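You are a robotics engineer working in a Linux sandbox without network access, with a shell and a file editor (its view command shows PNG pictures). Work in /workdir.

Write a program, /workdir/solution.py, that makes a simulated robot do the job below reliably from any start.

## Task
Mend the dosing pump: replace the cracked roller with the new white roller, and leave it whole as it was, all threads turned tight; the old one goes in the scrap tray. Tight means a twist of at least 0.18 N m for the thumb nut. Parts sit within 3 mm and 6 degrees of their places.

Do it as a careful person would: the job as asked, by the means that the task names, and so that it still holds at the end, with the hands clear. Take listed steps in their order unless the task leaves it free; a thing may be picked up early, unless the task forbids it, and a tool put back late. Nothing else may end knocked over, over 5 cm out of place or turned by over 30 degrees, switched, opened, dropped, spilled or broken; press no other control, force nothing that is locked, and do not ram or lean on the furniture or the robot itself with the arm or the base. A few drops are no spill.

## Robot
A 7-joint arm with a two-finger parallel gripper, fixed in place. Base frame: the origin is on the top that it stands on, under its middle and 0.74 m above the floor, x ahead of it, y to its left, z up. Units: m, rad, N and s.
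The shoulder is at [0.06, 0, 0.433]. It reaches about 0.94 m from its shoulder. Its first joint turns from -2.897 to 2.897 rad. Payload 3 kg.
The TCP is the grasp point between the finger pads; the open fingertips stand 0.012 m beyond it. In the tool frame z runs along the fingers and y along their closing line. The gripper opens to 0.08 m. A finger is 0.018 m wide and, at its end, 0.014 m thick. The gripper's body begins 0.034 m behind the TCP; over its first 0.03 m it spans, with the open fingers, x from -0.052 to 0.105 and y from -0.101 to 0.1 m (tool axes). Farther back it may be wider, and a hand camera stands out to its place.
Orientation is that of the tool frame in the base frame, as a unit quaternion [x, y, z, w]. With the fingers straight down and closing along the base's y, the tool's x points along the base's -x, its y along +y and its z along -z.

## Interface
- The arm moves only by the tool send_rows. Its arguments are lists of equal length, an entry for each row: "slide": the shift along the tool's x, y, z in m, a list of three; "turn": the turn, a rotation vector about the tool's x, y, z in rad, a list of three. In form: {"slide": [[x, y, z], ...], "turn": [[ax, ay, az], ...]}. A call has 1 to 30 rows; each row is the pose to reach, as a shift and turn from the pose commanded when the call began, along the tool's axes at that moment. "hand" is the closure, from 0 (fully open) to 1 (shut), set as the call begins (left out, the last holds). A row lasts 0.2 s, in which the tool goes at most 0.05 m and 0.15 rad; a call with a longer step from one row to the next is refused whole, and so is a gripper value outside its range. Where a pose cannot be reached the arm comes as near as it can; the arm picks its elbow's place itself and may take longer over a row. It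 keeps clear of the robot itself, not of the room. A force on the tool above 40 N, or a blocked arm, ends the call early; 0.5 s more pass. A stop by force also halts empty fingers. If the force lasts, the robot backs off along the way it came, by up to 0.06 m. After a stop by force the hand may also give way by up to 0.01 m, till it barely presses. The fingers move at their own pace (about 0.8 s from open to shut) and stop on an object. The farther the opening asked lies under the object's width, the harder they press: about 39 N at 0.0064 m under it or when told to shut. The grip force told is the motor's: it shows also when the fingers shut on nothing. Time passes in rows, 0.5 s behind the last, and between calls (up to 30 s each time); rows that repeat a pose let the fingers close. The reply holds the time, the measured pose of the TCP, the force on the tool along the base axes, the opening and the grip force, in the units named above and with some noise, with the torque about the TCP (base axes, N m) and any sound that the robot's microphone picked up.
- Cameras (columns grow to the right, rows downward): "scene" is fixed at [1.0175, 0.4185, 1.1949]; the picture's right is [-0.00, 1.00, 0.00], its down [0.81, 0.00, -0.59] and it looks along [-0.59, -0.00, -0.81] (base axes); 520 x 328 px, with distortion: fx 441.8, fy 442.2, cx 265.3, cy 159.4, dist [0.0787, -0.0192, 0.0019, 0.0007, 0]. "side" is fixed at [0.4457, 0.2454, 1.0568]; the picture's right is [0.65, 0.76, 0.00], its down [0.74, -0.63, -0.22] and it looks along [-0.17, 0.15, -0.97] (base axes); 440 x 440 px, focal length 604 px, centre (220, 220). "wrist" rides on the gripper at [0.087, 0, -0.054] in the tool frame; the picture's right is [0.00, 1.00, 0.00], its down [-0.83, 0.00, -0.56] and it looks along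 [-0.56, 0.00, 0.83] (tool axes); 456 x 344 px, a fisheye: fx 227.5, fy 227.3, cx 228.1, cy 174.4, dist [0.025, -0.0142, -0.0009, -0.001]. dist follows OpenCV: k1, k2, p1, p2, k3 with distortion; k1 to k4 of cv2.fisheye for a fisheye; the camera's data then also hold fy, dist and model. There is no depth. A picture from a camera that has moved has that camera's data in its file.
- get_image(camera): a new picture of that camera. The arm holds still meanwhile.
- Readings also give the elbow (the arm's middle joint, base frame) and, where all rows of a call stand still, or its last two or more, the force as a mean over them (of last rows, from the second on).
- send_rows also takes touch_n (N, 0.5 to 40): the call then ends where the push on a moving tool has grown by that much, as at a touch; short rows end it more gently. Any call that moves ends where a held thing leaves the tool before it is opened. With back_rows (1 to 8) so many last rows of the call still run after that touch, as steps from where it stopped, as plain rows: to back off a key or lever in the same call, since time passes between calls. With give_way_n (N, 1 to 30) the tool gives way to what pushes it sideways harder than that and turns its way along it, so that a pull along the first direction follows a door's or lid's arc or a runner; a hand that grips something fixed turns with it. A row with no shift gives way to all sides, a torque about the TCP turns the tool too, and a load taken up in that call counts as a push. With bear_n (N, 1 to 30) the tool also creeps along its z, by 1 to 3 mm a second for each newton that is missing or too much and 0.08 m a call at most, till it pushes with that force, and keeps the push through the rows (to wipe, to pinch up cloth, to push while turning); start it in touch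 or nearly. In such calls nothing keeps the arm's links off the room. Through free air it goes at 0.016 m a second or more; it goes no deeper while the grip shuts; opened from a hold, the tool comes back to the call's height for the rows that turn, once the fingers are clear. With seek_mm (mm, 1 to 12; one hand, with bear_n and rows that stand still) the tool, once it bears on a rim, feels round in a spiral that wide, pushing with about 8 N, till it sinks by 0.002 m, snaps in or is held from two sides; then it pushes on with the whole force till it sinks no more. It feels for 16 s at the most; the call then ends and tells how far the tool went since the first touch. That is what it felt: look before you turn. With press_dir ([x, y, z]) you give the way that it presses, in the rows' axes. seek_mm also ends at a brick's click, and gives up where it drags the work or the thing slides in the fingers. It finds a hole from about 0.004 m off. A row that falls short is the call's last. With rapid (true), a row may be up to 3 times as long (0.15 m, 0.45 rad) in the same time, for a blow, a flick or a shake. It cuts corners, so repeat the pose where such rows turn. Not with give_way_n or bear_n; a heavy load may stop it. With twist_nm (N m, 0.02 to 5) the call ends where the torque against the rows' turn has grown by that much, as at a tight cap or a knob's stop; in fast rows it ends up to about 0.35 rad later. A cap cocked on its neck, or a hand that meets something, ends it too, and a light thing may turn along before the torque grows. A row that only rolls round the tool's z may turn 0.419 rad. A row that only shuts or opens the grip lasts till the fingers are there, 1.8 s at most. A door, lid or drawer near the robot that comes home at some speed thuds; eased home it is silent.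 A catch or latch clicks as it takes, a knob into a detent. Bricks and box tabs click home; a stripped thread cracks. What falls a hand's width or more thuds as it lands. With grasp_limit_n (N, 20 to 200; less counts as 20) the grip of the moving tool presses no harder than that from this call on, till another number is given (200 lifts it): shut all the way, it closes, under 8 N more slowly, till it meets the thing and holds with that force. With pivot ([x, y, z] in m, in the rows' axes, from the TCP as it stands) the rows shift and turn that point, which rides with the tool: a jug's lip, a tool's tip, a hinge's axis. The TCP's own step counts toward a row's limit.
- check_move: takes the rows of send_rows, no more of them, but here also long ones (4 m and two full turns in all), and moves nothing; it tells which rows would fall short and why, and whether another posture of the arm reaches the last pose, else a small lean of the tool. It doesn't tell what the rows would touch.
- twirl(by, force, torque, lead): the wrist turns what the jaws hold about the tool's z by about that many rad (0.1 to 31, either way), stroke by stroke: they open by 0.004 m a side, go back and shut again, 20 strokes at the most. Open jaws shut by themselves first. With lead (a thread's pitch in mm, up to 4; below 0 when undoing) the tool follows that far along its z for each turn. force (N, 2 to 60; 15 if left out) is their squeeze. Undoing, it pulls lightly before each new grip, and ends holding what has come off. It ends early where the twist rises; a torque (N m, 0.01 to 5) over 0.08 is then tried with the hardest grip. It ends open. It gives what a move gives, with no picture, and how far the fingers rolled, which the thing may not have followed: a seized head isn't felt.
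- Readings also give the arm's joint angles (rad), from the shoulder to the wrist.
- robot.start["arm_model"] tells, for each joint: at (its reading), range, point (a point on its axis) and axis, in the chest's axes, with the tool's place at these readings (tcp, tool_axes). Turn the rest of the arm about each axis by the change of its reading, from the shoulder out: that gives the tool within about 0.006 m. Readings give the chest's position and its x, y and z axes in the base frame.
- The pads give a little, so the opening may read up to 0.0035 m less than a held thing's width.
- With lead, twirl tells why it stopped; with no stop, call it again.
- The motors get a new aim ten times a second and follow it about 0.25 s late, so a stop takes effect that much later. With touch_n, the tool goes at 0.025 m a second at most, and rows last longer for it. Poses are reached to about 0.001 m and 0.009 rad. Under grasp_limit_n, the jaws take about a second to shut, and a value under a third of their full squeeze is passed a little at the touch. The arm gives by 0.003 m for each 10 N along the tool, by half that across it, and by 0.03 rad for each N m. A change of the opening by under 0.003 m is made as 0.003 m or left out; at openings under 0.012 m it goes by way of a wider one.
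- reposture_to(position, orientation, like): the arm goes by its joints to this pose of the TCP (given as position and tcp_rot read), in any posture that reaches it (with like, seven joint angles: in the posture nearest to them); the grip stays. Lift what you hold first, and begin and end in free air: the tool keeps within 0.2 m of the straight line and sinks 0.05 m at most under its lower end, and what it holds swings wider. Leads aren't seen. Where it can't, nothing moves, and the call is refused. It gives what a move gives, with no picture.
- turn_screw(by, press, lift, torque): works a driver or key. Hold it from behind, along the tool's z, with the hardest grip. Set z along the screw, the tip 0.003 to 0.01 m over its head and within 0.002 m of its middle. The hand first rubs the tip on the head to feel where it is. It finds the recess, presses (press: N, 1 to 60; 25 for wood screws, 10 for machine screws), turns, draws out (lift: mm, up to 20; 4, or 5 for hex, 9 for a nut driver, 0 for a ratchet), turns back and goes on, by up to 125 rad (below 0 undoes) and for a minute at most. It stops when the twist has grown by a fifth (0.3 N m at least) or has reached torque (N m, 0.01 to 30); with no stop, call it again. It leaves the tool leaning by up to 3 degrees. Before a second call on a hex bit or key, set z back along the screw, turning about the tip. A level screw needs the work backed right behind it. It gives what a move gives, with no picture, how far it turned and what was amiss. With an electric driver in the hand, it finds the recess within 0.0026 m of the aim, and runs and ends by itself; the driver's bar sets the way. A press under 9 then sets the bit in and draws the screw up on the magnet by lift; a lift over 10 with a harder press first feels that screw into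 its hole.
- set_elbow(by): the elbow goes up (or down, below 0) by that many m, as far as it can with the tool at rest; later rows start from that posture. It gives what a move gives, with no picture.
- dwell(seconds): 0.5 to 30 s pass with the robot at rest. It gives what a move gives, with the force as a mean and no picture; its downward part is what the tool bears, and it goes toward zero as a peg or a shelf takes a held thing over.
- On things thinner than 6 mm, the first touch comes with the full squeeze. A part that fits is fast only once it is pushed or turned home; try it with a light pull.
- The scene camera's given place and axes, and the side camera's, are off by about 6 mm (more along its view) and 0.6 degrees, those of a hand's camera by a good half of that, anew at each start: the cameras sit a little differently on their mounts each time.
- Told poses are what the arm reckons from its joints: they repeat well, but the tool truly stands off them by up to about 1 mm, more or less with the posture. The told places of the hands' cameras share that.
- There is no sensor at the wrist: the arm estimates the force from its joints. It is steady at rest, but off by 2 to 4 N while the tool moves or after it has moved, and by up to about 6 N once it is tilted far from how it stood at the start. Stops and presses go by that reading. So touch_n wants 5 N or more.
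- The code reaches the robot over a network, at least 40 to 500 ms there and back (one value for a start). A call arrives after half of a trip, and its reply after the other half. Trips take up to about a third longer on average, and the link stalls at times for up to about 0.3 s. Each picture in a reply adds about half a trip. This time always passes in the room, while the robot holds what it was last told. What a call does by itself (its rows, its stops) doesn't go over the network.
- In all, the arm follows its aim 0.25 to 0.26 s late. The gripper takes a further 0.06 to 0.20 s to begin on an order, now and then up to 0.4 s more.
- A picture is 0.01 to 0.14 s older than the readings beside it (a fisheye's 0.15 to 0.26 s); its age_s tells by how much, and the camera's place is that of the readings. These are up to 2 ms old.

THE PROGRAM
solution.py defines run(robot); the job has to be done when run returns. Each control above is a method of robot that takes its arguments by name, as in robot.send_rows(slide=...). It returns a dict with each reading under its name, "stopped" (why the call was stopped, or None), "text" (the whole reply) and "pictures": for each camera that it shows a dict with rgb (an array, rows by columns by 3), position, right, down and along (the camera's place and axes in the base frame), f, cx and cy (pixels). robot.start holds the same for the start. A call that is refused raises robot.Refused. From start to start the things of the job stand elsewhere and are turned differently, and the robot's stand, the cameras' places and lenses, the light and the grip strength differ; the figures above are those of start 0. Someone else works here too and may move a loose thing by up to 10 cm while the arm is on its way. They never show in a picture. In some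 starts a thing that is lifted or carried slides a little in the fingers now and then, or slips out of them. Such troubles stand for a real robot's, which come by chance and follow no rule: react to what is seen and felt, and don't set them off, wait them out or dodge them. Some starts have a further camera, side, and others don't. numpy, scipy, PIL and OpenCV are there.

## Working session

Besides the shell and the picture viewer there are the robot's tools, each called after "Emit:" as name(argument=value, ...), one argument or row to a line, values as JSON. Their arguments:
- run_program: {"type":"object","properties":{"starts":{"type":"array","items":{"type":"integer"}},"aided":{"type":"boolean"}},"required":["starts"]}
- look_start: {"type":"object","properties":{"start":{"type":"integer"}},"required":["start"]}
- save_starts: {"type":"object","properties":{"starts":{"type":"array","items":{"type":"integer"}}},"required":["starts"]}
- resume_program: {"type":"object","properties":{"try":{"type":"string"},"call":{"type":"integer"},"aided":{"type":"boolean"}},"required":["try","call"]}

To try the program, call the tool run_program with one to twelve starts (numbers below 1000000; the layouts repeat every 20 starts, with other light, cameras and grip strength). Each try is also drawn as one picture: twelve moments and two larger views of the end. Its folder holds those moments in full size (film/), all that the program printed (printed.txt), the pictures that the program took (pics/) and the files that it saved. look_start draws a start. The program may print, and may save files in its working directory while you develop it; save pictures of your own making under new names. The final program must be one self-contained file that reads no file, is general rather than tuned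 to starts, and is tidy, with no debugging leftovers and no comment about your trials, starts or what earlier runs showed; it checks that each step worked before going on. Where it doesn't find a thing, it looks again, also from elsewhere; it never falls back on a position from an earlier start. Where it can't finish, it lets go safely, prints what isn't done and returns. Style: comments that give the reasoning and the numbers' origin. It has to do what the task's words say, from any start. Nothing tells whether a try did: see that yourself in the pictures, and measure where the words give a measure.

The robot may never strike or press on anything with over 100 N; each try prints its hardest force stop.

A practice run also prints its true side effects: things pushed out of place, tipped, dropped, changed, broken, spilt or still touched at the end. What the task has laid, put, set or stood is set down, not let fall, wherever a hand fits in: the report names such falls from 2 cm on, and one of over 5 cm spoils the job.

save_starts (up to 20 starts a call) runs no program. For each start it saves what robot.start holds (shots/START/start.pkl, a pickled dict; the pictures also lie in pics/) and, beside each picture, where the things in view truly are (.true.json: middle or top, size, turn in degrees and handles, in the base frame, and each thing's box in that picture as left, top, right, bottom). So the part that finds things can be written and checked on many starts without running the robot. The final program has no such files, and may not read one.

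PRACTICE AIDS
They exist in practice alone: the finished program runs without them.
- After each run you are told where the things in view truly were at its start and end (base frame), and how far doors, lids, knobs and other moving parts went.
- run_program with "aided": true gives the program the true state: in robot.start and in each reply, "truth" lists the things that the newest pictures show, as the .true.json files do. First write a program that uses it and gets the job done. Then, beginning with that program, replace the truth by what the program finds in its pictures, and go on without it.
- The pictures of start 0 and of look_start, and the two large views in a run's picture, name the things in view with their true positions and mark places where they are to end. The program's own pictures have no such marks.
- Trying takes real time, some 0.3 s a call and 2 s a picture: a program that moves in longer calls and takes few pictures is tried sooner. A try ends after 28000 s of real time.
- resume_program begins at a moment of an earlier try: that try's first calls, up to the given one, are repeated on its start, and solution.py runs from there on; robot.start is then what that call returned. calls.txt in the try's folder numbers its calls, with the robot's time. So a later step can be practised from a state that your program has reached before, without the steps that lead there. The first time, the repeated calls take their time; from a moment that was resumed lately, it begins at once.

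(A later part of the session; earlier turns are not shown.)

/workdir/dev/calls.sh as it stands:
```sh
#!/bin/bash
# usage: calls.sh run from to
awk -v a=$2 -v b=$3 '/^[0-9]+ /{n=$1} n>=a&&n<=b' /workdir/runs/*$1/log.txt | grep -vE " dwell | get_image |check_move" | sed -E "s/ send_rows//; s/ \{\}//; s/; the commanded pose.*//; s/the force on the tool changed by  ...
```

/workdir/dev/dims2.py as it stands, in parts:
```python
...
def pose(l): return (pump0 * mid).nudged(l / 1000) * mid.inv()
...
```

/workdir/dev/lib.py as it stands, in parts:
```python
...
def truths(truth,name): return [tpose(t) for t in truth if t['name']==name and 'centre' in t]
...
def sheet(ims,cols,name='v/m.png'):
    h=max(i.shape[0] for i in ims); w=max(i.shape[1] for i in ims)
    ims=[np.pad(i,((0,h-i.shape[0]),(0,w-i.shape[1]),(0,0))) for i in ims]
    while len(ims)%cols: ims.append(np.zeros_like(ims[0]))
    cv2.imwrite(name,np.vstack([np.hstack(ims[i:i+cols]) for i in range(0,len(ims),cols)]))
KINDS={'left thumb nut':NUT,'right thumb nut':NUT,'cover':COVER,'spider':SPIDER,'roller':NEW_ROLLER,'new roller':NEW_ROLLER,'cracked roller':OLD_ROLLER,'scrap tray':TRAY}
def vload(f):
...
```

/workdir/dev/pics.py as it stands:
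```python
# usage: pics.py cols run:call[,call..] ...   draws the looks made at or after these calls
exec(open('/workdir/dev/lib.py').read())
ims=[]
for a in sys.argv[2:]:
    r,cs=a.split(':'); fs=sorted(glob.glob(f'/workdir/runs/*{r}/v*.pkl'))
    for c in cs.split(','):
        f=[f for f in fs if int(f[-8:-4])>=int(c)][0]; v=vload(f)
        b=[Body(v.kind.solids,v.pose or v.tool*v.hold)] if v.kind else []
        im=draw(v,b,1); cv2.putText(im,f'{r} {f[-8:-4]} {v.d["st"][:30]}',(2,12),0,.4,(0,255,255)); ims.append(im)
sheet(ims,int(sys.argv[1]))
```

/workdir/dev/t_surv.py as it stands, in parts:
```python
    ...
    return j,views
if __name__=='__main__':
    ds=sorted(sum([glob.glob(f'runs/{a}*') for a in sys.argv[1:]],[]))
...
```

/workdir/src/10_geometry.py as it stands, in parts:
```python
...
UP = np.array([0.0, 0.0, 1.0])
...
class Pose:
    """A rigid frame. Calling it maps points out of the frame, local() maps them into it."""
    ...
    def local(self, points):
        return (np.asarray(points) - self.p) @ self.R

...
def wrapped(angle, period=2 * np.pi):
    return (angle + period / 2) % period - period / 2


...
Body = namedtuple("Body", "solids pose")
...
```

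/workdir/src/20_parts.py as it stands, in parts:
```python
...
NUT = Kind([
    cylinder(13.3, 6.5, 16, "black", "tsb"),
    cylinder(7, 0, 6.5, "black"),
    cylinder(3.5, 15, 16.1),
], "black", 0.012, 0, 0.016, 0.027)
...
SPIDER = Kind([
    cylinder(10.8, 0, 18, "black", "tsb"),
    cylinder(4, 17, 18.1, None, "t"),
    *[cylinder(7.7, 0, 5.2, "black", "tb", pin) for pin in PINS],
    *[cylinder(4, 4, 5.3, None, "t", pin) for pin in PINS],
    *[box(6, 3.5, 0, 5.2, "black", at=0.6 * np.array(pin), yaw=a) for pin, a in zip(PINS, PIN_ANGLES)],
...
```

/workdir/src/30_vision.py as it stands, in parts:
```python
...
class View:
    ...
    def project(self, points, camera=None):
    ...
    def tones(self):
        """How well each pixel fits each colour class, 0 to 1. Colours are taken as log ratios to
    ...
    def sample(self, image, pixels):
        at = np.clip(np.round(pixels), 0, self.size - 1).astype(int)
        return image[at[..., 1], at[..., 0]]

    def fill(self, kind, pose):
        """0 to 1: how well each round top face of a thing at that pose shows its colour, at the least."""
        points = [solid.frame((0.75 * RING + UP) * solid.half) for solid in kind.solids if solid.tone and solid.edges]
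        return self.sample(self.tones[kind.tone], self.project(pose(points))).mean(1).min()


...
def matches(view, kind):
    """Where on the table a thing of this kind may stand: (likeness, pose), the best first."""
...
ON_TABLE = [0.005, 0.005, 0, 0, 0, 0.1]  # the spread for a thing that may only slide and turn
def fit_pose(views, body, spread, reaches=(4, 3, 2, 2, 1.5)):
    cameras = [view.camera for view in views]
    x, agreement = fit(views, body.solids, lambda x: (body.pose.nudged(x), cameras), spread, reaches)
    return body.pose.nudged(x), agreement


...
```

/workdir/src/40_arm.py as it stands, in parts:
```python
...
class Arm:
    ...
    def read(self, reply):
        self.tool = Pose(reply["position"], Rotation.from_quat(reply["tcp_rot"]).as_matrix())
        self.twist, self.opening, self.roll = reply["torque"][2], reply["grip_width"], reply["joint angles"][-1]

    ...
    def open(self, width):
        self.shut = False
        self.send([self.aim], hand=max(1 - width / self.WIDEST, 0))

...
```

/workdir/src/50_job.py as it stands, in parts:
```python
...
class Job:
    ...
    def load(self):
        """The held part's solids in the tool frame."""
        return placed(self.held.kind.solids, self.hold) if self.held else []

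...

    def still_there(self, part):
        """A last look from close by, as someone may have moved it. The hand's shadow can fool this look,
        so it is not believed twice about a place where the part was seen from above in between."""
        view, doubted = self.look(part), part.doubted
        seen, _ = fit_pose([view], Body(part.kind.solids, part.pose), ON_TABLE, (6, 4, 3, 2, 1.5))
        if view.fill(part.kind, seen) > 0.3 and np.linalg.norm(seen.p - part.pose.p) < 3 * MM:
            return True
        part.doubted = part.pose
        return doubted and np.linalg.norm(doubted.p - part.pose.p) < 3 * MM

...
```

View /workdir/v/m.png

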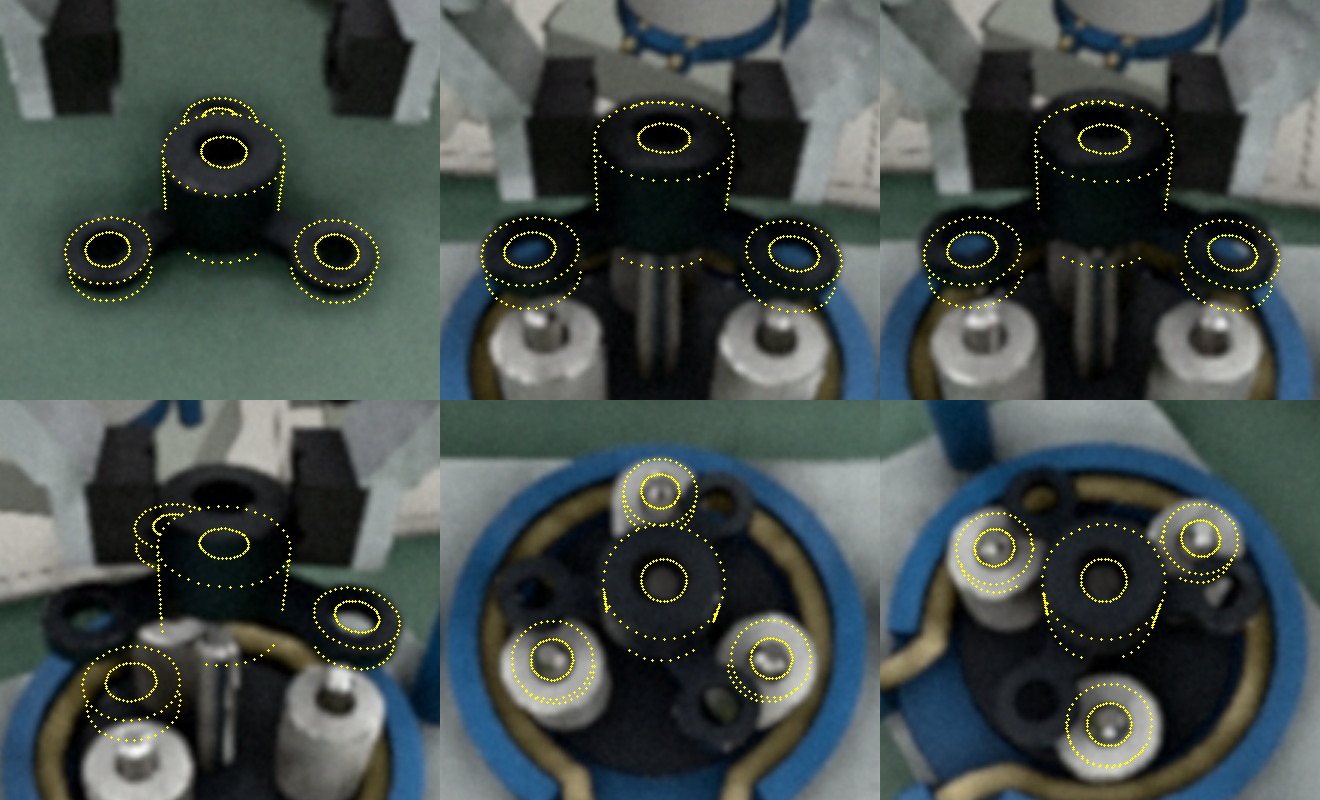

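```bash
cd /workdir && awk '/^[0-9]+ /{n=$1} /While|Stopped|FOUND spider/{print FILENAME, n, substr($0,1,90)}' runs/017_start26/log.txt runs/017_start49/log.txt runs/017_start52/log.txt; dev/calls.sh 017_start26 168 190 170
```

```text
runs/017_start26/log.txt 187 While trying to take the right thumb nut off: it slipped out of the fingers.
runs/017_start26/log.txt 217    FOUND spider in the pump
runs/017_start26/log.txt 235    FOUND spider on the table
runs/017_start26/log.txt 286    FOUND spider on the table
runs/017_start26/log.txt 306    FOUND spider in the pump
runs/017_start26/log.txt 314 While trying to put the cover on: it isn't where it was.
runs/017_start26/log.txt 333 While trying to put the cover on: it slipped out of the fingers.
runs/017_start26/log.txt 366 Stopped: there is no room to take the right thumb nut. Not done: put the right thumb nut o
runs/017_start49/log.txt 220    FOUND spider in the pump
runs/017_start49/log.txt 270 Stopped: the spider was not found. Not done: take the spider off; find the cracked roller;
runs/017_start52/log.txt 225    FOUND spider in the pump
runs/017_start52/log.txt 251    FOUND spider on the table
runs/017_start52/log.txt 304    FOUND spider on the table
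runs/017_start52/log.txt 309 While trying to put the spider on: it isn't where it was.
runs/017_start52/log.txt 316    FOUND spider on the table
runs/017_start52/log.txt 316 Stopped: there is no room to take the spider. Not done: put the spider on; put the cover o
168 unscrew>regrip>open n=1 {hand: 0.525} p=[0.2204,0.4672,0.1324] j7=-2.562 F=[-0.4,0.4,-1.0] T=[-0.06,-0.17,0.03] w=0.0377 g=0.1 
169 unscrew>regrip n=8 p=[0.2201,0.4671,0.1323] j7=-0.157 F=[-0.3,0.5,0.0] T=[-0.04,-0.13,0.14] w=0.0377 g=0.1 
170 unscrew>regrip>grip n=1 {hand: 1.0,lim: 200} p=[0.2203,0.467,0.1322] j7=-0.164 F=[0.4,-0.1,0.5] T=[-0.01,-0.11,0.14] w=0.0265 g=44.0 
171 unscrew>screw n=10 p=[0.2201,0.4676,0.1329] j7=-2.567 F=[-0.5,0.7,0.2] T=[-0.07,-0.15,-0.04] w=0.0265 g=44.3 
172 unscrew>comes_off>grip n=1 {hand: 1.0,lim: 200} p=[0.2201,0.4676,0.1328] j7=-2.566 F=[-0.6,0.6,0.0] T=[-0.07,-0.18,-0.05] w=0.0265 g=44.1 
173 unscrew>comes_off n=6 p=[0.22,0.4674,0.1362] j7=-2.564 F=[-0.6,0.6,-1.2] T=[-0.04,-0.1,-0.06] w=0.0265 g=44.1 
174 unscrew>comes_off n=1 p=[0.2201,0.4675,0.1323] j7=-2.564 F=[-0.3,0.1,0.5] T=[-0.01,-0.12,-0.02] w=0.0265 g=44.1 
   off True
175 lift>feel n=8 {touch_n: 28} p=[0.2199,0.4669,0.1688] j7=-2.557 F=[1.1,0.2,-1.9] T=[-0.12,0.09,-0.03] w=0.0265 g=43.8 
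184 park>look_down_on>travel>move n=20 p=[0.2649,0.3856,0.1609] j7=-1.48 F=[-0.5,0.8,0.1] T=[-0.16,-0.17,-0.12] w=0.0265 g=0.0 
187 park>notice_moves>locate>look_down_on>travel>move n=8 p=[0.2652,0.3853,0.1606] j7=-1.482 F=[-0.4,0.8,-0.2] T=[-0.17,-0.18,-0.06] w=0.0 g=34.2 stopped in row 1: the he
While trying to take the right thumb nut off: it slipped out of the fingers.
188 back_off>open n=1 {hand: 0.863} p=[0.2652,0.3853,0.1606] j7=-1.482 F=[-0.3,0.6,-0.4] T=[-0.15,-0.15,-0.04] w=0.0109 g=0.1 
189 back_off n=7 {touch_n: 20} p=[0.2651,0.3853,0.1905] j7=-1.407 F=[-0.4,1.4,-0.7] T=[-0.23,-0.1,-0.09] w=0.0109 g=0.1 
190 find>locate>look_down_on>travel>move n=7 p=[0.2308,0.4206,0.1605] j7=-1.347 F=[0.0,1.1,0.0] T=[-0.12,-0.12,0.1] w=0.0109 g=0.1 
```

```bash
cd /workdir && dev/calls.sh 017_start49 228 245 150; dev/calls.sh 017_start52 240 251 150;  dev/calls.sh 017_start52 301 316 150; python dev/pics.py 3 017_start49:219,236,240 017_start52:303,308,315 017_start34:332,361 017_start26:365
```

```text
231 park>look_down_on>travel>move n=12 p=[0.4486,0.2715,0.16] j7=-1.782 F=[-0.5,-0.8,0.7] T=[0.15,-0.18,0.08] w=0.021 g=39.0 
234 park>set_down>travel>move n=10 p=[0.4853,0.2365,0.0383] j7=-1.909 F=[-0.7,-1.3,0.4] T=[0.13,-0.32,0.18] w=0.021 g=38.9 
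235 park>set_down>feel n=28 {touch_n: 6} p=[0.4851,0.2368,0.0205] j7=-1.904 F=[-0.2,1.2,1.8] T=[-0.01,-0.14,0.12] w=0.021 g=39.1 stopped in row 21: to
236 park>set_down>let_go>open n=1 {hand: 0.587} p=[0.4851,0.2368,0.0205] j7=-1.904 F=[-0.2,1.0,1.4] T=[0.0,-0.14,0.13] w=0.033 g=0.1 
237 park>set_down>let_go>move n=3 p=[0.4846,0.2363,0.0426] j7=-1.899 F=[-0.3,-0.8,-1.0] T=[0.08,-0.24,0.07] w=0.033 g=0.0 
238 find>locate>look_down_on>travel>move n=9 p=[0.4485,0.2715,0.16] j7=-1.761 F=[0.1,-1.4,0.9] T=[0.22,-0.14,0.01] w=0.033 g=0.0 
241 find>locate>look_down_on>travel>move n=10 p=[0.4491,0.2724,0.3196] j7=-1.747 F=[0.8,-1.1,1.1] T=[0.17,0.12,0.05] w=0.033 g=0.0 
244 find>locate>look_down_on>travel>move n=9 p=[0.5345,0.1877,0.3202] j7=-1.986 F=[-0.3,-0.4,-0.3] T=[-0.03,-0.12,0.06] w=0.033 g=0.0 
242 park>notice_moves>locate>look_down_on>travel>move n=12 p=[0.3852,0.5898,0.1603] j7=-0.99 F=[-1.7,0.4,-1.3] T=[-0.17,-0.03,0.06] w=0.021 g=42.1 
245 park>set_down>travel>move n=10 p=[0.3639,0.6405,0.0385] j7=-0.946 F=[0.0,-0.9,0.0] T=[0.09,-0.01,0.0] w=0.021 g=41.7 
246 park>set_down>feel n=29 {touch_n: 6} p=[0.3638,0.6403,0.0201] j7=-0.949 F=[-0.8,0.7,1.0] T=[-0.16,-0.01,0.04] w=0.021 g=41.6 stopped in row 23: to
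247 park>set_down>let_go>open n=1 {hand: 0.587} p=[0.3638,0.6402,0.02] j7=-0.949 F=[-0.7,0.7,0.7] T=[-0.18,-0.02,0.03] w=0.033 g=0.0 
248 park>set_down>let_go>move n=3 p=[0.364,0.6393,0.0421] j7=-0.946 F=[0.0,0.5,0.6] T=[-0.18,0.03,-0.07] w=0.033 g=0.1 
249 find>locate>look_down_on>travel>move n=9 p=[0.3284,0.6753,0.1602] j7=-0.911 F=[0.2,-0.1,0.4] T=[-0.08,0.03,0.02] w=0.033 g=0.0 
   FOUND spider on the table
   fill 1.00
   FOUND new roller in the pump
302 find>locate>look_down_on>travel>move n=12 p=[0.3283,0.6748,0.1606] j7=-0.894 F=[-1.3,0.5,0.4] T=[-0.15,-0.25,0.04] w=0.0307 g=0.0 
   FOUND spider on the table
306 take>open n=1 {hand: 0.587} p=[0.3282,0.6748,0.1606] j7=-0.894 F=[-1.1,0.4,0.4] T=[-0.13,-0.22,0.04] w=0.0337 g=0.1 
307 take>travel>move n=9 p=[0.3636,0.6397,0.0427] j7=-0.93 F=[0.1,1.3,0.0] T=[-0.12,0.09,0.02] w=0.0337 g=0.0 
   take [0.0,0.0]
   fill 0.00
While trying to put the spider on: it isnt where it was.
310 back_off n=7 {touch_n: 20} p=[0.3632,0.6403,0.0726] j7=-0.93 F=[0.9,0.7,-1.2] T=[-0.1,0.12,0.06] w=0.0337 g=0.1 
311 find>locate>look_down_on>travel>move n=9 p=[0.3283,0.6755,0.1599] j7=-0.899 F=[0.5,0.0,-1.1] T=[0.01,0.09,0.07] w=0.0337 g=0.1 
314 find>locate>look_down_on>travel>move n=16 p=[0.3356,0.6946,0.1601] j7=-1.871 F=[0.6,0.7,-1.3] T=[-0.05,0.03,0.09] w=0.0337 g=0.0 
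   FOUND spider on the table
Stopped: there is no room to take the spider. Not done: put the spider on; put the cover on; put the right thumb nut on; tighten the right thumb nut; 
```

View /workdir/v/m.png

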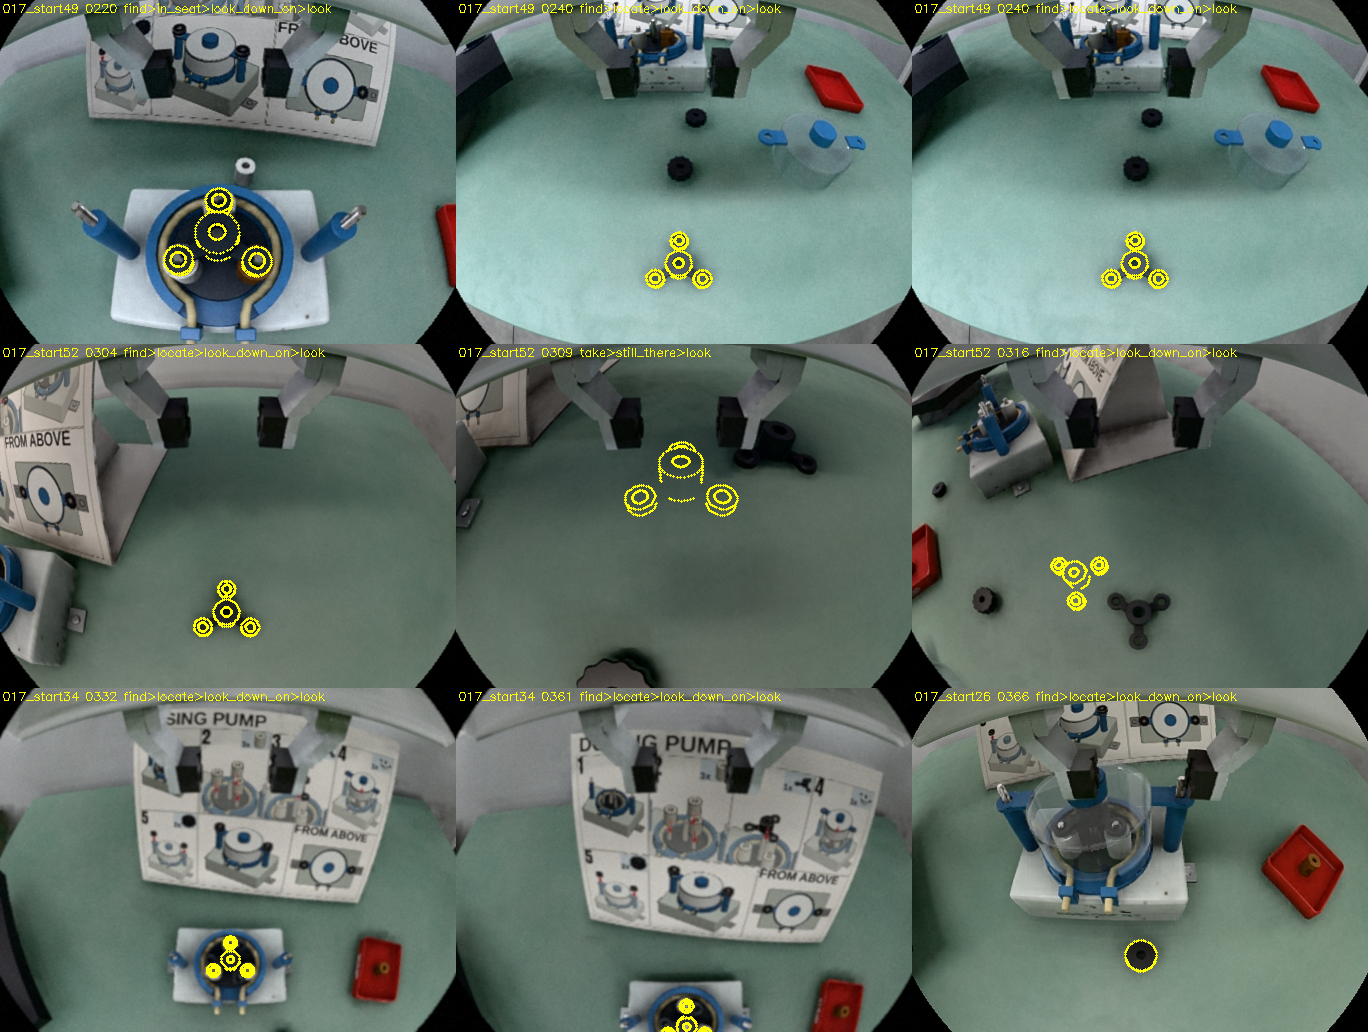

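```bash
cd /workdir && cat > dev/t_g49.py <<'E'
exec(open('/workdir/dev/lib.py').read())
ims=[]
fs=sorted(glob.glob('runs/017_start49/v*.pkl'))
sel=[f for f in fs if (lambda v: v.kind in (NUT,SPIDER))(vload(f))][:8]
for f in sel:
    v=vload(f); sup=v.pose or v.tool*v.hold
    x,y=v.project(sup(0.005*UP)).astype(int); sl=np.s_[max(y-40,0):y+40,max(x-40,0):x+40]
    a=v.rgb.astype(np.uint8)[:,:,::-1][sl]; b=(np.dstack([v.tones['blue'],v.tones['black'],v.tones['white']])*255).astype(np.uint8)[sl]
    ims+= [cv2.resize(a,None,fx=4,fy=4),cv2.resize(b,None,fx=4,fy=4)]
    print(f[-8:],v.name,v.d['st'][:20],[round(m[0],2) for m in matches(v,v.kind)], round(v.fill(v.kind,sup),2), v.sample(v.rgb,v.project(sup([0.008,0,v.kind.top]))), v.sample(v.rgb,v.project(sup([0.04,0.02,0]))), np.median(v.rgb.reshape(-1,3),0))
sheet(ims,4)
E
python dev/t_g49.py
```

```text
0034.pkl left thumb nut find>in_seat>look_do [np.float64(0.29), np.float64(0.29)] 0.45 [10. 15. 23.] [ 68.  96. 130.] [ 91. 115. 114.]
0109.pkl left thumb nut find>locate>look_dow [np.float64(0.92), np.float64(0.38)] 1.0 [33. 38. 48.] [118. 150. 143.] [115. 139. 135.]
0112.pkl right thumb nut find>in_seat>look_do [np.float64(0.43), np.float64(0.23)] 0.39 [10. 13. 25.] [102. 135. 129.] [102. 127. 125.]
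0188.pkl right thumb nut find>locate>look_dow [np.float64(0.92), np.float64(0.66), np.float64(0.6), np.float64(0.39)] 1.0 [34. 40. 50.] [120. 151. 143.] [112. 136. 132.]
0207.pkl left thumb nut park>notice_moves>lo [np.float64(0.92), np.float64(0.56)] 1.0 [33. 38. 48.] [112. 142. 136.] [106. 128. 127.]
0210.pkl right thumb nut park>notice_moves>lo [np.float64(0.92), np.float64(0.31)] 1.0 [39. 44. 53.] [123. 151. 146.] [110. 135. 133.]
0220.pkl spider find>in_seat>look_do [np.float64(0.36), np.float64(0.35)] 0.62 [24. 34. 45.] [155. 167. 174.] [ 95. 119. 116.]
0240.pkl spider find>locate>look_dow [np.float64(0.51), np.float64(0.37), np.float64(0.36), np.float64(0.24)] 0.16 [ 78.  88. 100.] [141. 180. 173.] [118. 147. 142.]
```

View /workdir/v/m.png

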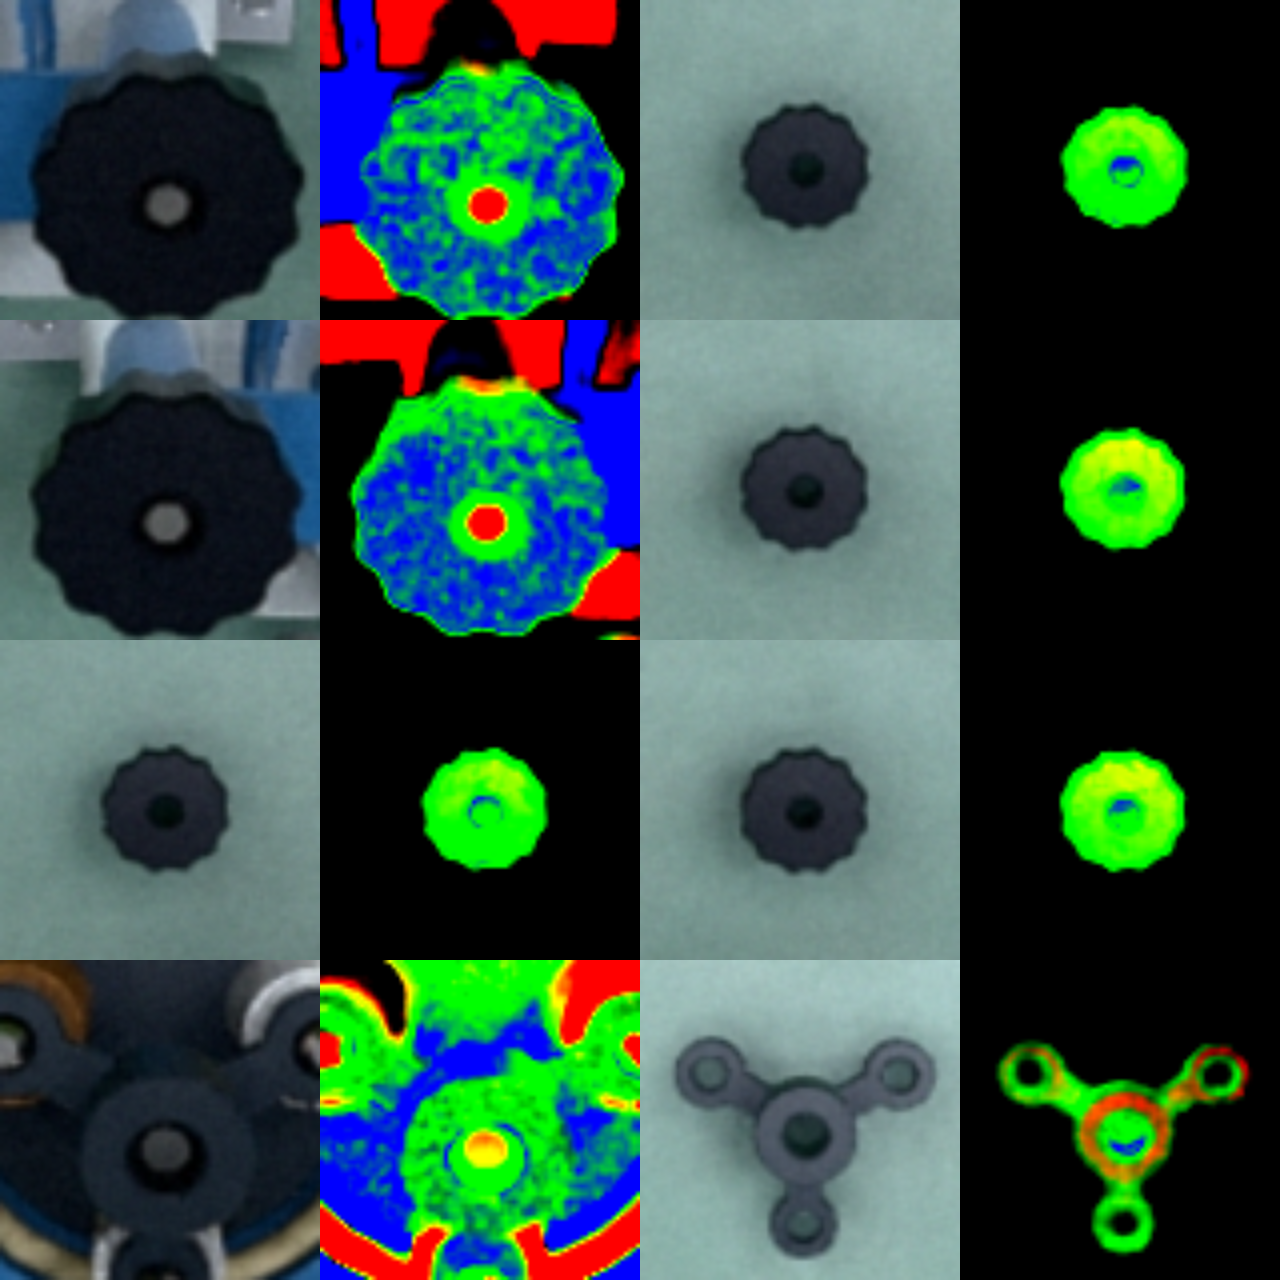

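```bash
cd /workdir
cat dev/stats.py; grep -l "the held\|the he" runs/*/log.txt 2>/dev/null | tr '\n' ' '; ls runs | tr '\n' ' '
```

```text
exec(open('/workdir/dev/lib.py').read())
import re
ds=sorted(sum([glob.glob(f'runs/{a}*') for a in sys.argv[2:]],[]))
def rd(l): return dict(z=eval(re.search(r'p=(\[.*?\])',l).group(1))[2],F=eval(re.search(r'F=(\[.*?\])',l).group(1)),g=float(re.search(r' g=(\S+)',l).group(1)))
if sys.argv[1]=='pull':
    R={}
    for d in ds:
        L=[l for l in open(d+'/log.txt') if ' p=[' in l]
        for a,b in zip(L,L[1:]):
            if 'comes_off' in b and 'comes_off send' not in a and 'grip' not in b.split()[1]:
                A,B=rd(a),rd(b); R.setdefault((b.split()[1],d.endswith('016_start34')),[]).append(((B['z']-A['z'])*1000,B['F'][2]-A['F'][2],B['F'][2],A['g']))
    for k,v in R.items(): print(k,len(v),*np.percentile(v,[0,50,100],axis=0))
if sys.argv[1]=='slide':
    N={'cover':'pump cover','spider':'roller spider','new roller':'white roller','cracked roller':'cracked roller'}
    for d in ds:
        o=[]
        for f in sorted(glob.glob(d+'/v*.pkl')):
            p=load(f)
            if p['held'] is None or not p['truth']: continue
            n=p['parts'][p['held']][0]; t=Pose(p['tcp'],p['R']); e=t*Pose(*p['hold'])
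            T=truths(p['truth'],N.get(n,'thumb nut'))
            if not T: continue
            T=min(T,key=lambda q:np.linalg.norm(q.p-e.p)); dd=(T.p-e.p)@t.R*1000; dy=np.degrees(wrapped(T.yaw-e.yaw)) if KINDS[n].period else 0
            if 40>np.abs(dd).max()>1.6 or abs(dy)>2: o.append(f'{f[-8:-4]} {n[:8]} {np.round(dd,1)} {dy:.0f}')
        if o: print(d[5:],'; '.join(o[:6]))
runs/013_start28/log.txt runs/016_start33/log.txt runs/016_start34/log.txt runs/016_start39/log.txt runs/017_start26/log.txt 002_start0 003_start0 004_start0 005_start0 006_start0 007_start2 008_start0 008_start20 009_start0 010_start102 010_start104 010_start107 010_start108 010_start109 010_start110 010_start111 010_start113 010_start115 010_start119 011_start1 012_start1 012_start15 012_start3 012_start4 013_start23 013_start24 013_start25 013_start26 013_start27 013_start28 013_start29 013_start30 013_start31 013_start32 015_start25 015_start28 015_start31 016_start27 016_start31 016_start33 016_start34 016_start35 016_start36 016_start37 016_start38 016_start39 016_start40 016_start42 016_start44 017_start26 017_start34 017_start35 017_start36 017_start40 017_start48 017_start49 017_start50 017_start52 017_start54 017_start55 017_start62 
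```

```bash
cd /workdir && cat >> dev/stats.py <<'E'
if sys.argv[1]=='slip':
    for d in ds:
        try: L=[l for l in open(d+'/log.txt') if ' p=[' in l]
        except OSError: continue
        fs=sorted(glob.glob(d+'/v*.pkl')); pump=load(fs[-1]).get('pump'); 
        if not pump: continue
        pump=Pose(*pump)
        g=lambda l,k: eval(re.search(k+r'=(\[.*?\]|\S+)',l).group(1))
        for i,l in enumerate(L):
            if re.search(r'stopped in row \d+: the he',l):
                k=max(j for j in range(i) if 'lift' in L[j].split()[1])
                print(d[5:],l.split()[0],l.split()[1][-40:],l.split()[3],re.search(r'row \d+',l).group(),'w',g(L[k],' w'),'since lift start %.1f'%(g(l,' t')-g(L[k-1],' t')),'from',pump.local(g(L[k],' p'))*1000,'at',pump.local(g(l,' p'))*1000,'prev g',g(L[i-1],' g'))
E
python dev/stats.py slip 013 015 016 017; python dev/stats.py slide 015 016 017
```

```text
015_start28 0261 cracked  [-1.5 -0.5  1.8] 0; 0286 new roll [4.4 0.3 3.9] 0; 0289 new roll [-0.6 -0.   2.7] 0
015_start31 0260 cracked  [-10.8  -0.7   2.3] 0; 0269 cracked  [-11.2  -0.1   2.5] 0; 0278 cracked  [-10.9  -0.5   2.5] 0; 0287 cracked  [-11.1  -0.2   2. ] 0; 0302 cracked  [-10.9  -0.2   2.4] 0; 0311 cracked  [-10.5   0.3   2.5] 0
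016_start27 0267 cracked  [-1.8  0.7  1.2] 0
016_start31 0235 spider [ 0.1  0.6 -0.2] -7; 0238 spider [-0.   0.4 -0.2] -7; 0241 spider [-0.1  0.3 -0.2] -7; 0244 spider [-0.5 -0.2 -0. ] -6; 0272 cracked  [-4.9 -0.2  2.6] 0
016_start33 0320 spider [-0.1 -0.1  0.1] 8
016_start34 0861 right th [3.8 0.4 1.6] 0; 0864 right th [3.5 0.2 1.2] 0; 0884 cover [ 1.9 -0.   1. ] -0; 0907 spider [2.9 0.1 0.7] -0; 0910 spider [ 3.3  0.5 -0.4] -0; 0962 new roll [ 4.3 -0.7 -0.1] 0
016_start35 0285 new roll [ 3.7 -0.5  2.1] 0; 0296 new roll [ 4.3 -0.7  2.9] 0
016_start37 0229 spider [-0.2 -0.3  0.6] 13; 0232 spider [-0.4  0.5  0.5] 13; 0306 spider [-0.3  0.2  0.3] 3; 0465 left thu [0.7 0.6 1.9] 0
016_start38 0283 new roll [ 4.  -0.4  4.1] 0; 0362 cover [ 0.  -0.5  2.9] 0
016_start39 0176 right th [0.6 0.8 1.7] 0
016_start44 0280 new roll [ 3.3 -0.3  3. ] 0
017_start34 0311 spider [-0.1  0.5 -2.2] 0; 0315 spider [-0.2  0.6 -8.1] -22
017_start35 0276 new roll [ 4.5 -0.2  2.6] 0
017_start40 0204 cover [-0.1 -0.5  1.7] 5
017_start48 0274 new roll [ 3.5 -0.1  3.6] 0; 0322 spider [-0.2  0.4 -0.2] 7
017_start50 0105 left thu [1.4 0.8 1.7] 0; 0307 spider [0.8 0.6 0. ] -5; 0332 cover [1.1 0.1 1.8] -3
017_start55 0269 new roll [2.3 0.9 3.5] 0
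017_start62 0323 cover [-1.  -0.1  2.5] -5Traceback (most recent call last):
  File "/workdir/dev/stats.py", line 30, in <module>
    fs=sorted(glob.glob(d+'/v*.pkl')); pump=load(fs[-1]).get('pump');
                                                 ~~^^^^
IndexError: list index out of range
```

```bash
cd /workdir && sed -i "s/pump=load(fs\[-1\]).get('pump'); /pump=fs and load(fs[-1]).get('pump')/" dev/stats.py && python dev/stats.py slip 013 015 016 017 2>&1 | tail -12; grep -h "the he" runs/017_start26/log.txt | sed -E 's/.* g=/g=/' | cut -c1-300
```

```text
013_start28 188 park>travel>move n=13 row 13 w 0.0291 since lift start 6.1 from [  0.23  -0.11 162.8 ] at [ 140.32 -179.76   98.8 ] prev g 38.5
016_start33 203 park>look_down_on>travel>move n=13 row 11 w 0.0288 since lift start 5.6 from [  0.02   0.19 163.5 ] at [ 240.36 -110.85  198.3 ] prev g 41.0
016_start34 644 unscrew>screw n=10 row 8 w 0.0258 since lift start 155.2 from [-66.11  -0.38 168.6 ] at [ 56.12  19.14 134.3 ] prev g 38.1
016_start39 202 park>set_down>travel>move n=10 row 5 w 0.029 since lift start 9.8 from [ -0.97   0.2  162.2 ] at [ 220.76 -200.14  160.6 ] prev g 36.9
017_start26 187 ce_moves>locate>look_down_on>travel>move n=8 row 1 w 0.0265 since lift start 15.1 from [ 65.68  -0.43 168.8 ] at [ 39.98 -90.16 160.6 ] prev g 33.9
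017_start26 333 install>slip_on>travel>move n=22 row 5 w 0.0289 since lift start 5.6 from [ 328.78 -240.39   95.  ] at [ 324.89 -235.93  199.4 ] prev g 44.3
g=34.2 stopped in row 1: the held thing left the tool; the commanded pose is now the measured one
g=25.8 heard: thud | stopped in row 5: the held thing left the tool; the commanded pose is now the measured one
```

```bash
cd /workdir && nproc && cat > dev/t_all.py <<'E'
# usage: t_all.py runs...   scores every logged look against the truth
import os; os.environ['OMP_NUM_THREADS']=os.environ['OPENBLAS_NUM_THREADS']='1'
exec(open('/workdir/dev/lib.py').read())
from multiprocessing import Pool
cv2.setNumThreads(1)
N={'cover':'pump cover','spider':'roller spider','new roller':'white roller','cracked roller':'cracked roller','scrap tray':'scrap tray'}
def one(f):
    v=vload(f); st=v.d['st']
    if not v.kind or not v.pose: return
    n=N.get(v.name,'thumb nut'); tag=f[5:].replace('_start','_').replace('/v',':')[:-4]
    T=truths(v.d['truth'] or [],n)
    if n=='scrap tray': T=[Pose([*(t.get('centre') or t.get('top'))[:2],0]) for t in v.d['truth'] or [] if t['name']==n]
    if not T: return
    t=min(T,key=lambda q:np.linalg.norm(q.p-v.pose.p)); d=np.linalg.norm(t.p-v.pose.p)
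    if 'in_seat' in st or 'still_there' in st:
        if d>.004 or v.kind.period and abs(wrapped(t.yaw-v.pose.yaw,v.kind.period))>.1: return
        p=v.pose if 'in_seat' in st else fit_pose([v],Body(v.kind.solids,v.pose),ON_TABLE,(6,4,3,2,1.5))[0]
        return [('seat' if 'in_seat' in st else 'still',n,v.fill(v.kind,p),tag)]+([] if 'in_seat' in st else [('stilld',n,-np.linalg.norm(p.p-v.pose.p)*1000,tag)])
    if 'locate' in st:
        M=[m for m in matches(v,v.kind) if np.linalg.norm(m[1].p-v.pump.p)<.42]; o=[]
        o.append(('false',n,-max([0]+[s for s,p in M if min(np.linalg.norm((p.p-q.p)[:2]) for q in T)>.03]),tag))
        if t.p[2]<.002 and np.linalg.norm((v.tool([.05,0,0])-t.p)[:2])<.06:
            o.append(('true%d'%(v.tool.p[2]>.25),n,max([0]+[s for s,p in M if np.linalg.norm(p.p-t.p)<.008]),tag))
        return o
if __name__=='__main__':
    fs=sorted(sum([glob.glob(f'runs/{a}*/v*.pkl') for a in sys.argv[1:]],[])); fs=[f for f in fs if '016_start34' not in f]
    R={}
    for o in Pool().map(one,fs,8):
        for k,n,s,tag in o or []: R.setdefault((k,n),[]).append((round(float(s),2),tag))
    for k,v in sorted(R.items()):
        v.sort(); print(k[0],k[1].split()[-1],len(v),'med',abs(v[len(v)//2][0]),'worst',' '.join(f'{abs(s)}@{t}' for s,t in v[:3]))
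E
time python dev/t_all.py 015 016 017
```

```text
2
false cover 56 med 0.53 worst 0.73@016_33:0211 0.72@016_39:0210 0.69@016_33:0330
false spider 88 med 0.37 worst 0.64@016_35:0231 0.64@017_48:0234 0.64@017_54:0296
false tray 102 med 0.0 worst 0.0@015_25:0026 0.0@015_25:0251 0.0@015_25:0261
false nut 144 med 0.44 worst 0.75@016_36:0377 0.74@016_36:0395 0.73@016_39:0336
false roller 65 med 0.0 worst 0.0@015_25:0029 0.0@015_25:0264 0.0@015_28:0030
seat roller 25 med 1.0 worst 1.0@015_25:0241 1.0@015_28:0245 1.0@015_31:0240
seat cover 48 med 0.83 worst 0.81@016_33:0194 0.82@015_28:0192 0.82@015_28:0364
seat spider 47 med 1.0 worst 0.62@017_49:0220 0.79@016_37:0316 0.87@017_50:0317
seat nut 90 med 1.0 worst 0.39@017_49:0112 0.45@017_49:0034 0.89@015_31:0115
seat roller 24 med 1.0 worst 1.0@015_25:0286 1.0@015_28:0316 1.0@016_27:0298
still cover 10 med 1.0 worst 0.38@017_26:0326 0.76@017_40:0313 0.79@017_26:0346
still spider 10 med 1.0 worst 0.98@017_34:0300 0.98@017_36:0286 0.99@017_50:0300
still nut 16 med 1.0 worst 1.0@017_35:0372 1.0@017_35:0470 1.0@017_36:0335
still roller 14 med 1.0 worst 1.0@017_26:0266 1.0@017_34:0274 1.0@017_35:0265
stilld cover 10 med 0.37 worst 1.12@017_26:0326 0.81@017_35:0348 0.68@017_48:0340
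stilld spider 10 med 0.42 worst 0.69@017_34:0300 0.67@017_50:0300 0.59@017_62:0293
stilld nut 16 med 0.39 worst 0.9@017_40:0339 0.83@017_48:0472 0.79@017_50:0448
stilld roller 14 med 0.71 worst 1.19@017_62:0272 1.08@017_35:0288 1.06@017_34:0274
true0 cover 53 med 0.94 worst 0.0@017_26:0338 0.0@017_26:0341 0.91@016_35:0209
true0 spider 52 med 0.87 worst 0.51@017_49:0240 0.52@017_49:0249 0.66@016_27:0245
true0 tray 102 med 0.99 worst 0.97@016_31:0278 0.97@016_31:0571 0.98@015_25:0537
true0 nut 142 med 0.96 worst 0.89@015_25:0108 0.89@016_44:0470 0.91@015_25:0201
true0 roller 63 med 0.96 worst 0.93@016_27:0276 0.93@017_35:0283 0.94@015_28:0030
true1 spider 1 med 0.0 worst 0.0@017_49:0243
real	0m34.855s
user	1m3.273s
sys	0m4.766s
```

```bash
cd /workdir && cat > dev/t_show.py <<'E'
# usage: t_show.py cols tag...   (tag like 016_33:0211) picture with matches, and its tones
exec(open('/workdir/dev/lib.py').read())
ims=[]
for tag in sys.argv[2:]:
    f='runs/'+tag.replace('_','_start').replace(':','/v')+'.pkl'; v=vload(f)
    im=np.ascontiguousarray(v.rgb.astype(np.uint8)[::-1,::-1,::-1]); T=v.tones
    b=sum(T[k][...,None]*c for k,c in dict(blue=(255,0,0),black=(0,255,0),white=(255,255,255),red=(0,0,255),brown=(0,128,255)).items())
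    b=np.ascontiguousarray((np.clip(b,0,255)*np.where(v.unexplained,1,.4)[...,None]).astype(np.uint8)[::-1,::-1])
    for s,p in matches(v,v.kind)[:3]:
        x,y=(v.size-1-v.project(p.p)).astype(int); cv2.putText(im,f'+{s:.2f}',(x-5,y+4),0,.4,(0,255,255))
    cv2.putText(im,tag+' '+v.name,(2,12),0,.4,(0,255,255)); ims+=[im,b]
sheet(ims,int(sys.argv[1]))
E
python dev/t_show.py 4 016_33:0211 016_35:0231 016_36:0377 016_39:0336 017_26:0326 017_26:0338 016_27:0245 017_49:0243
```

```text
(no output)
```

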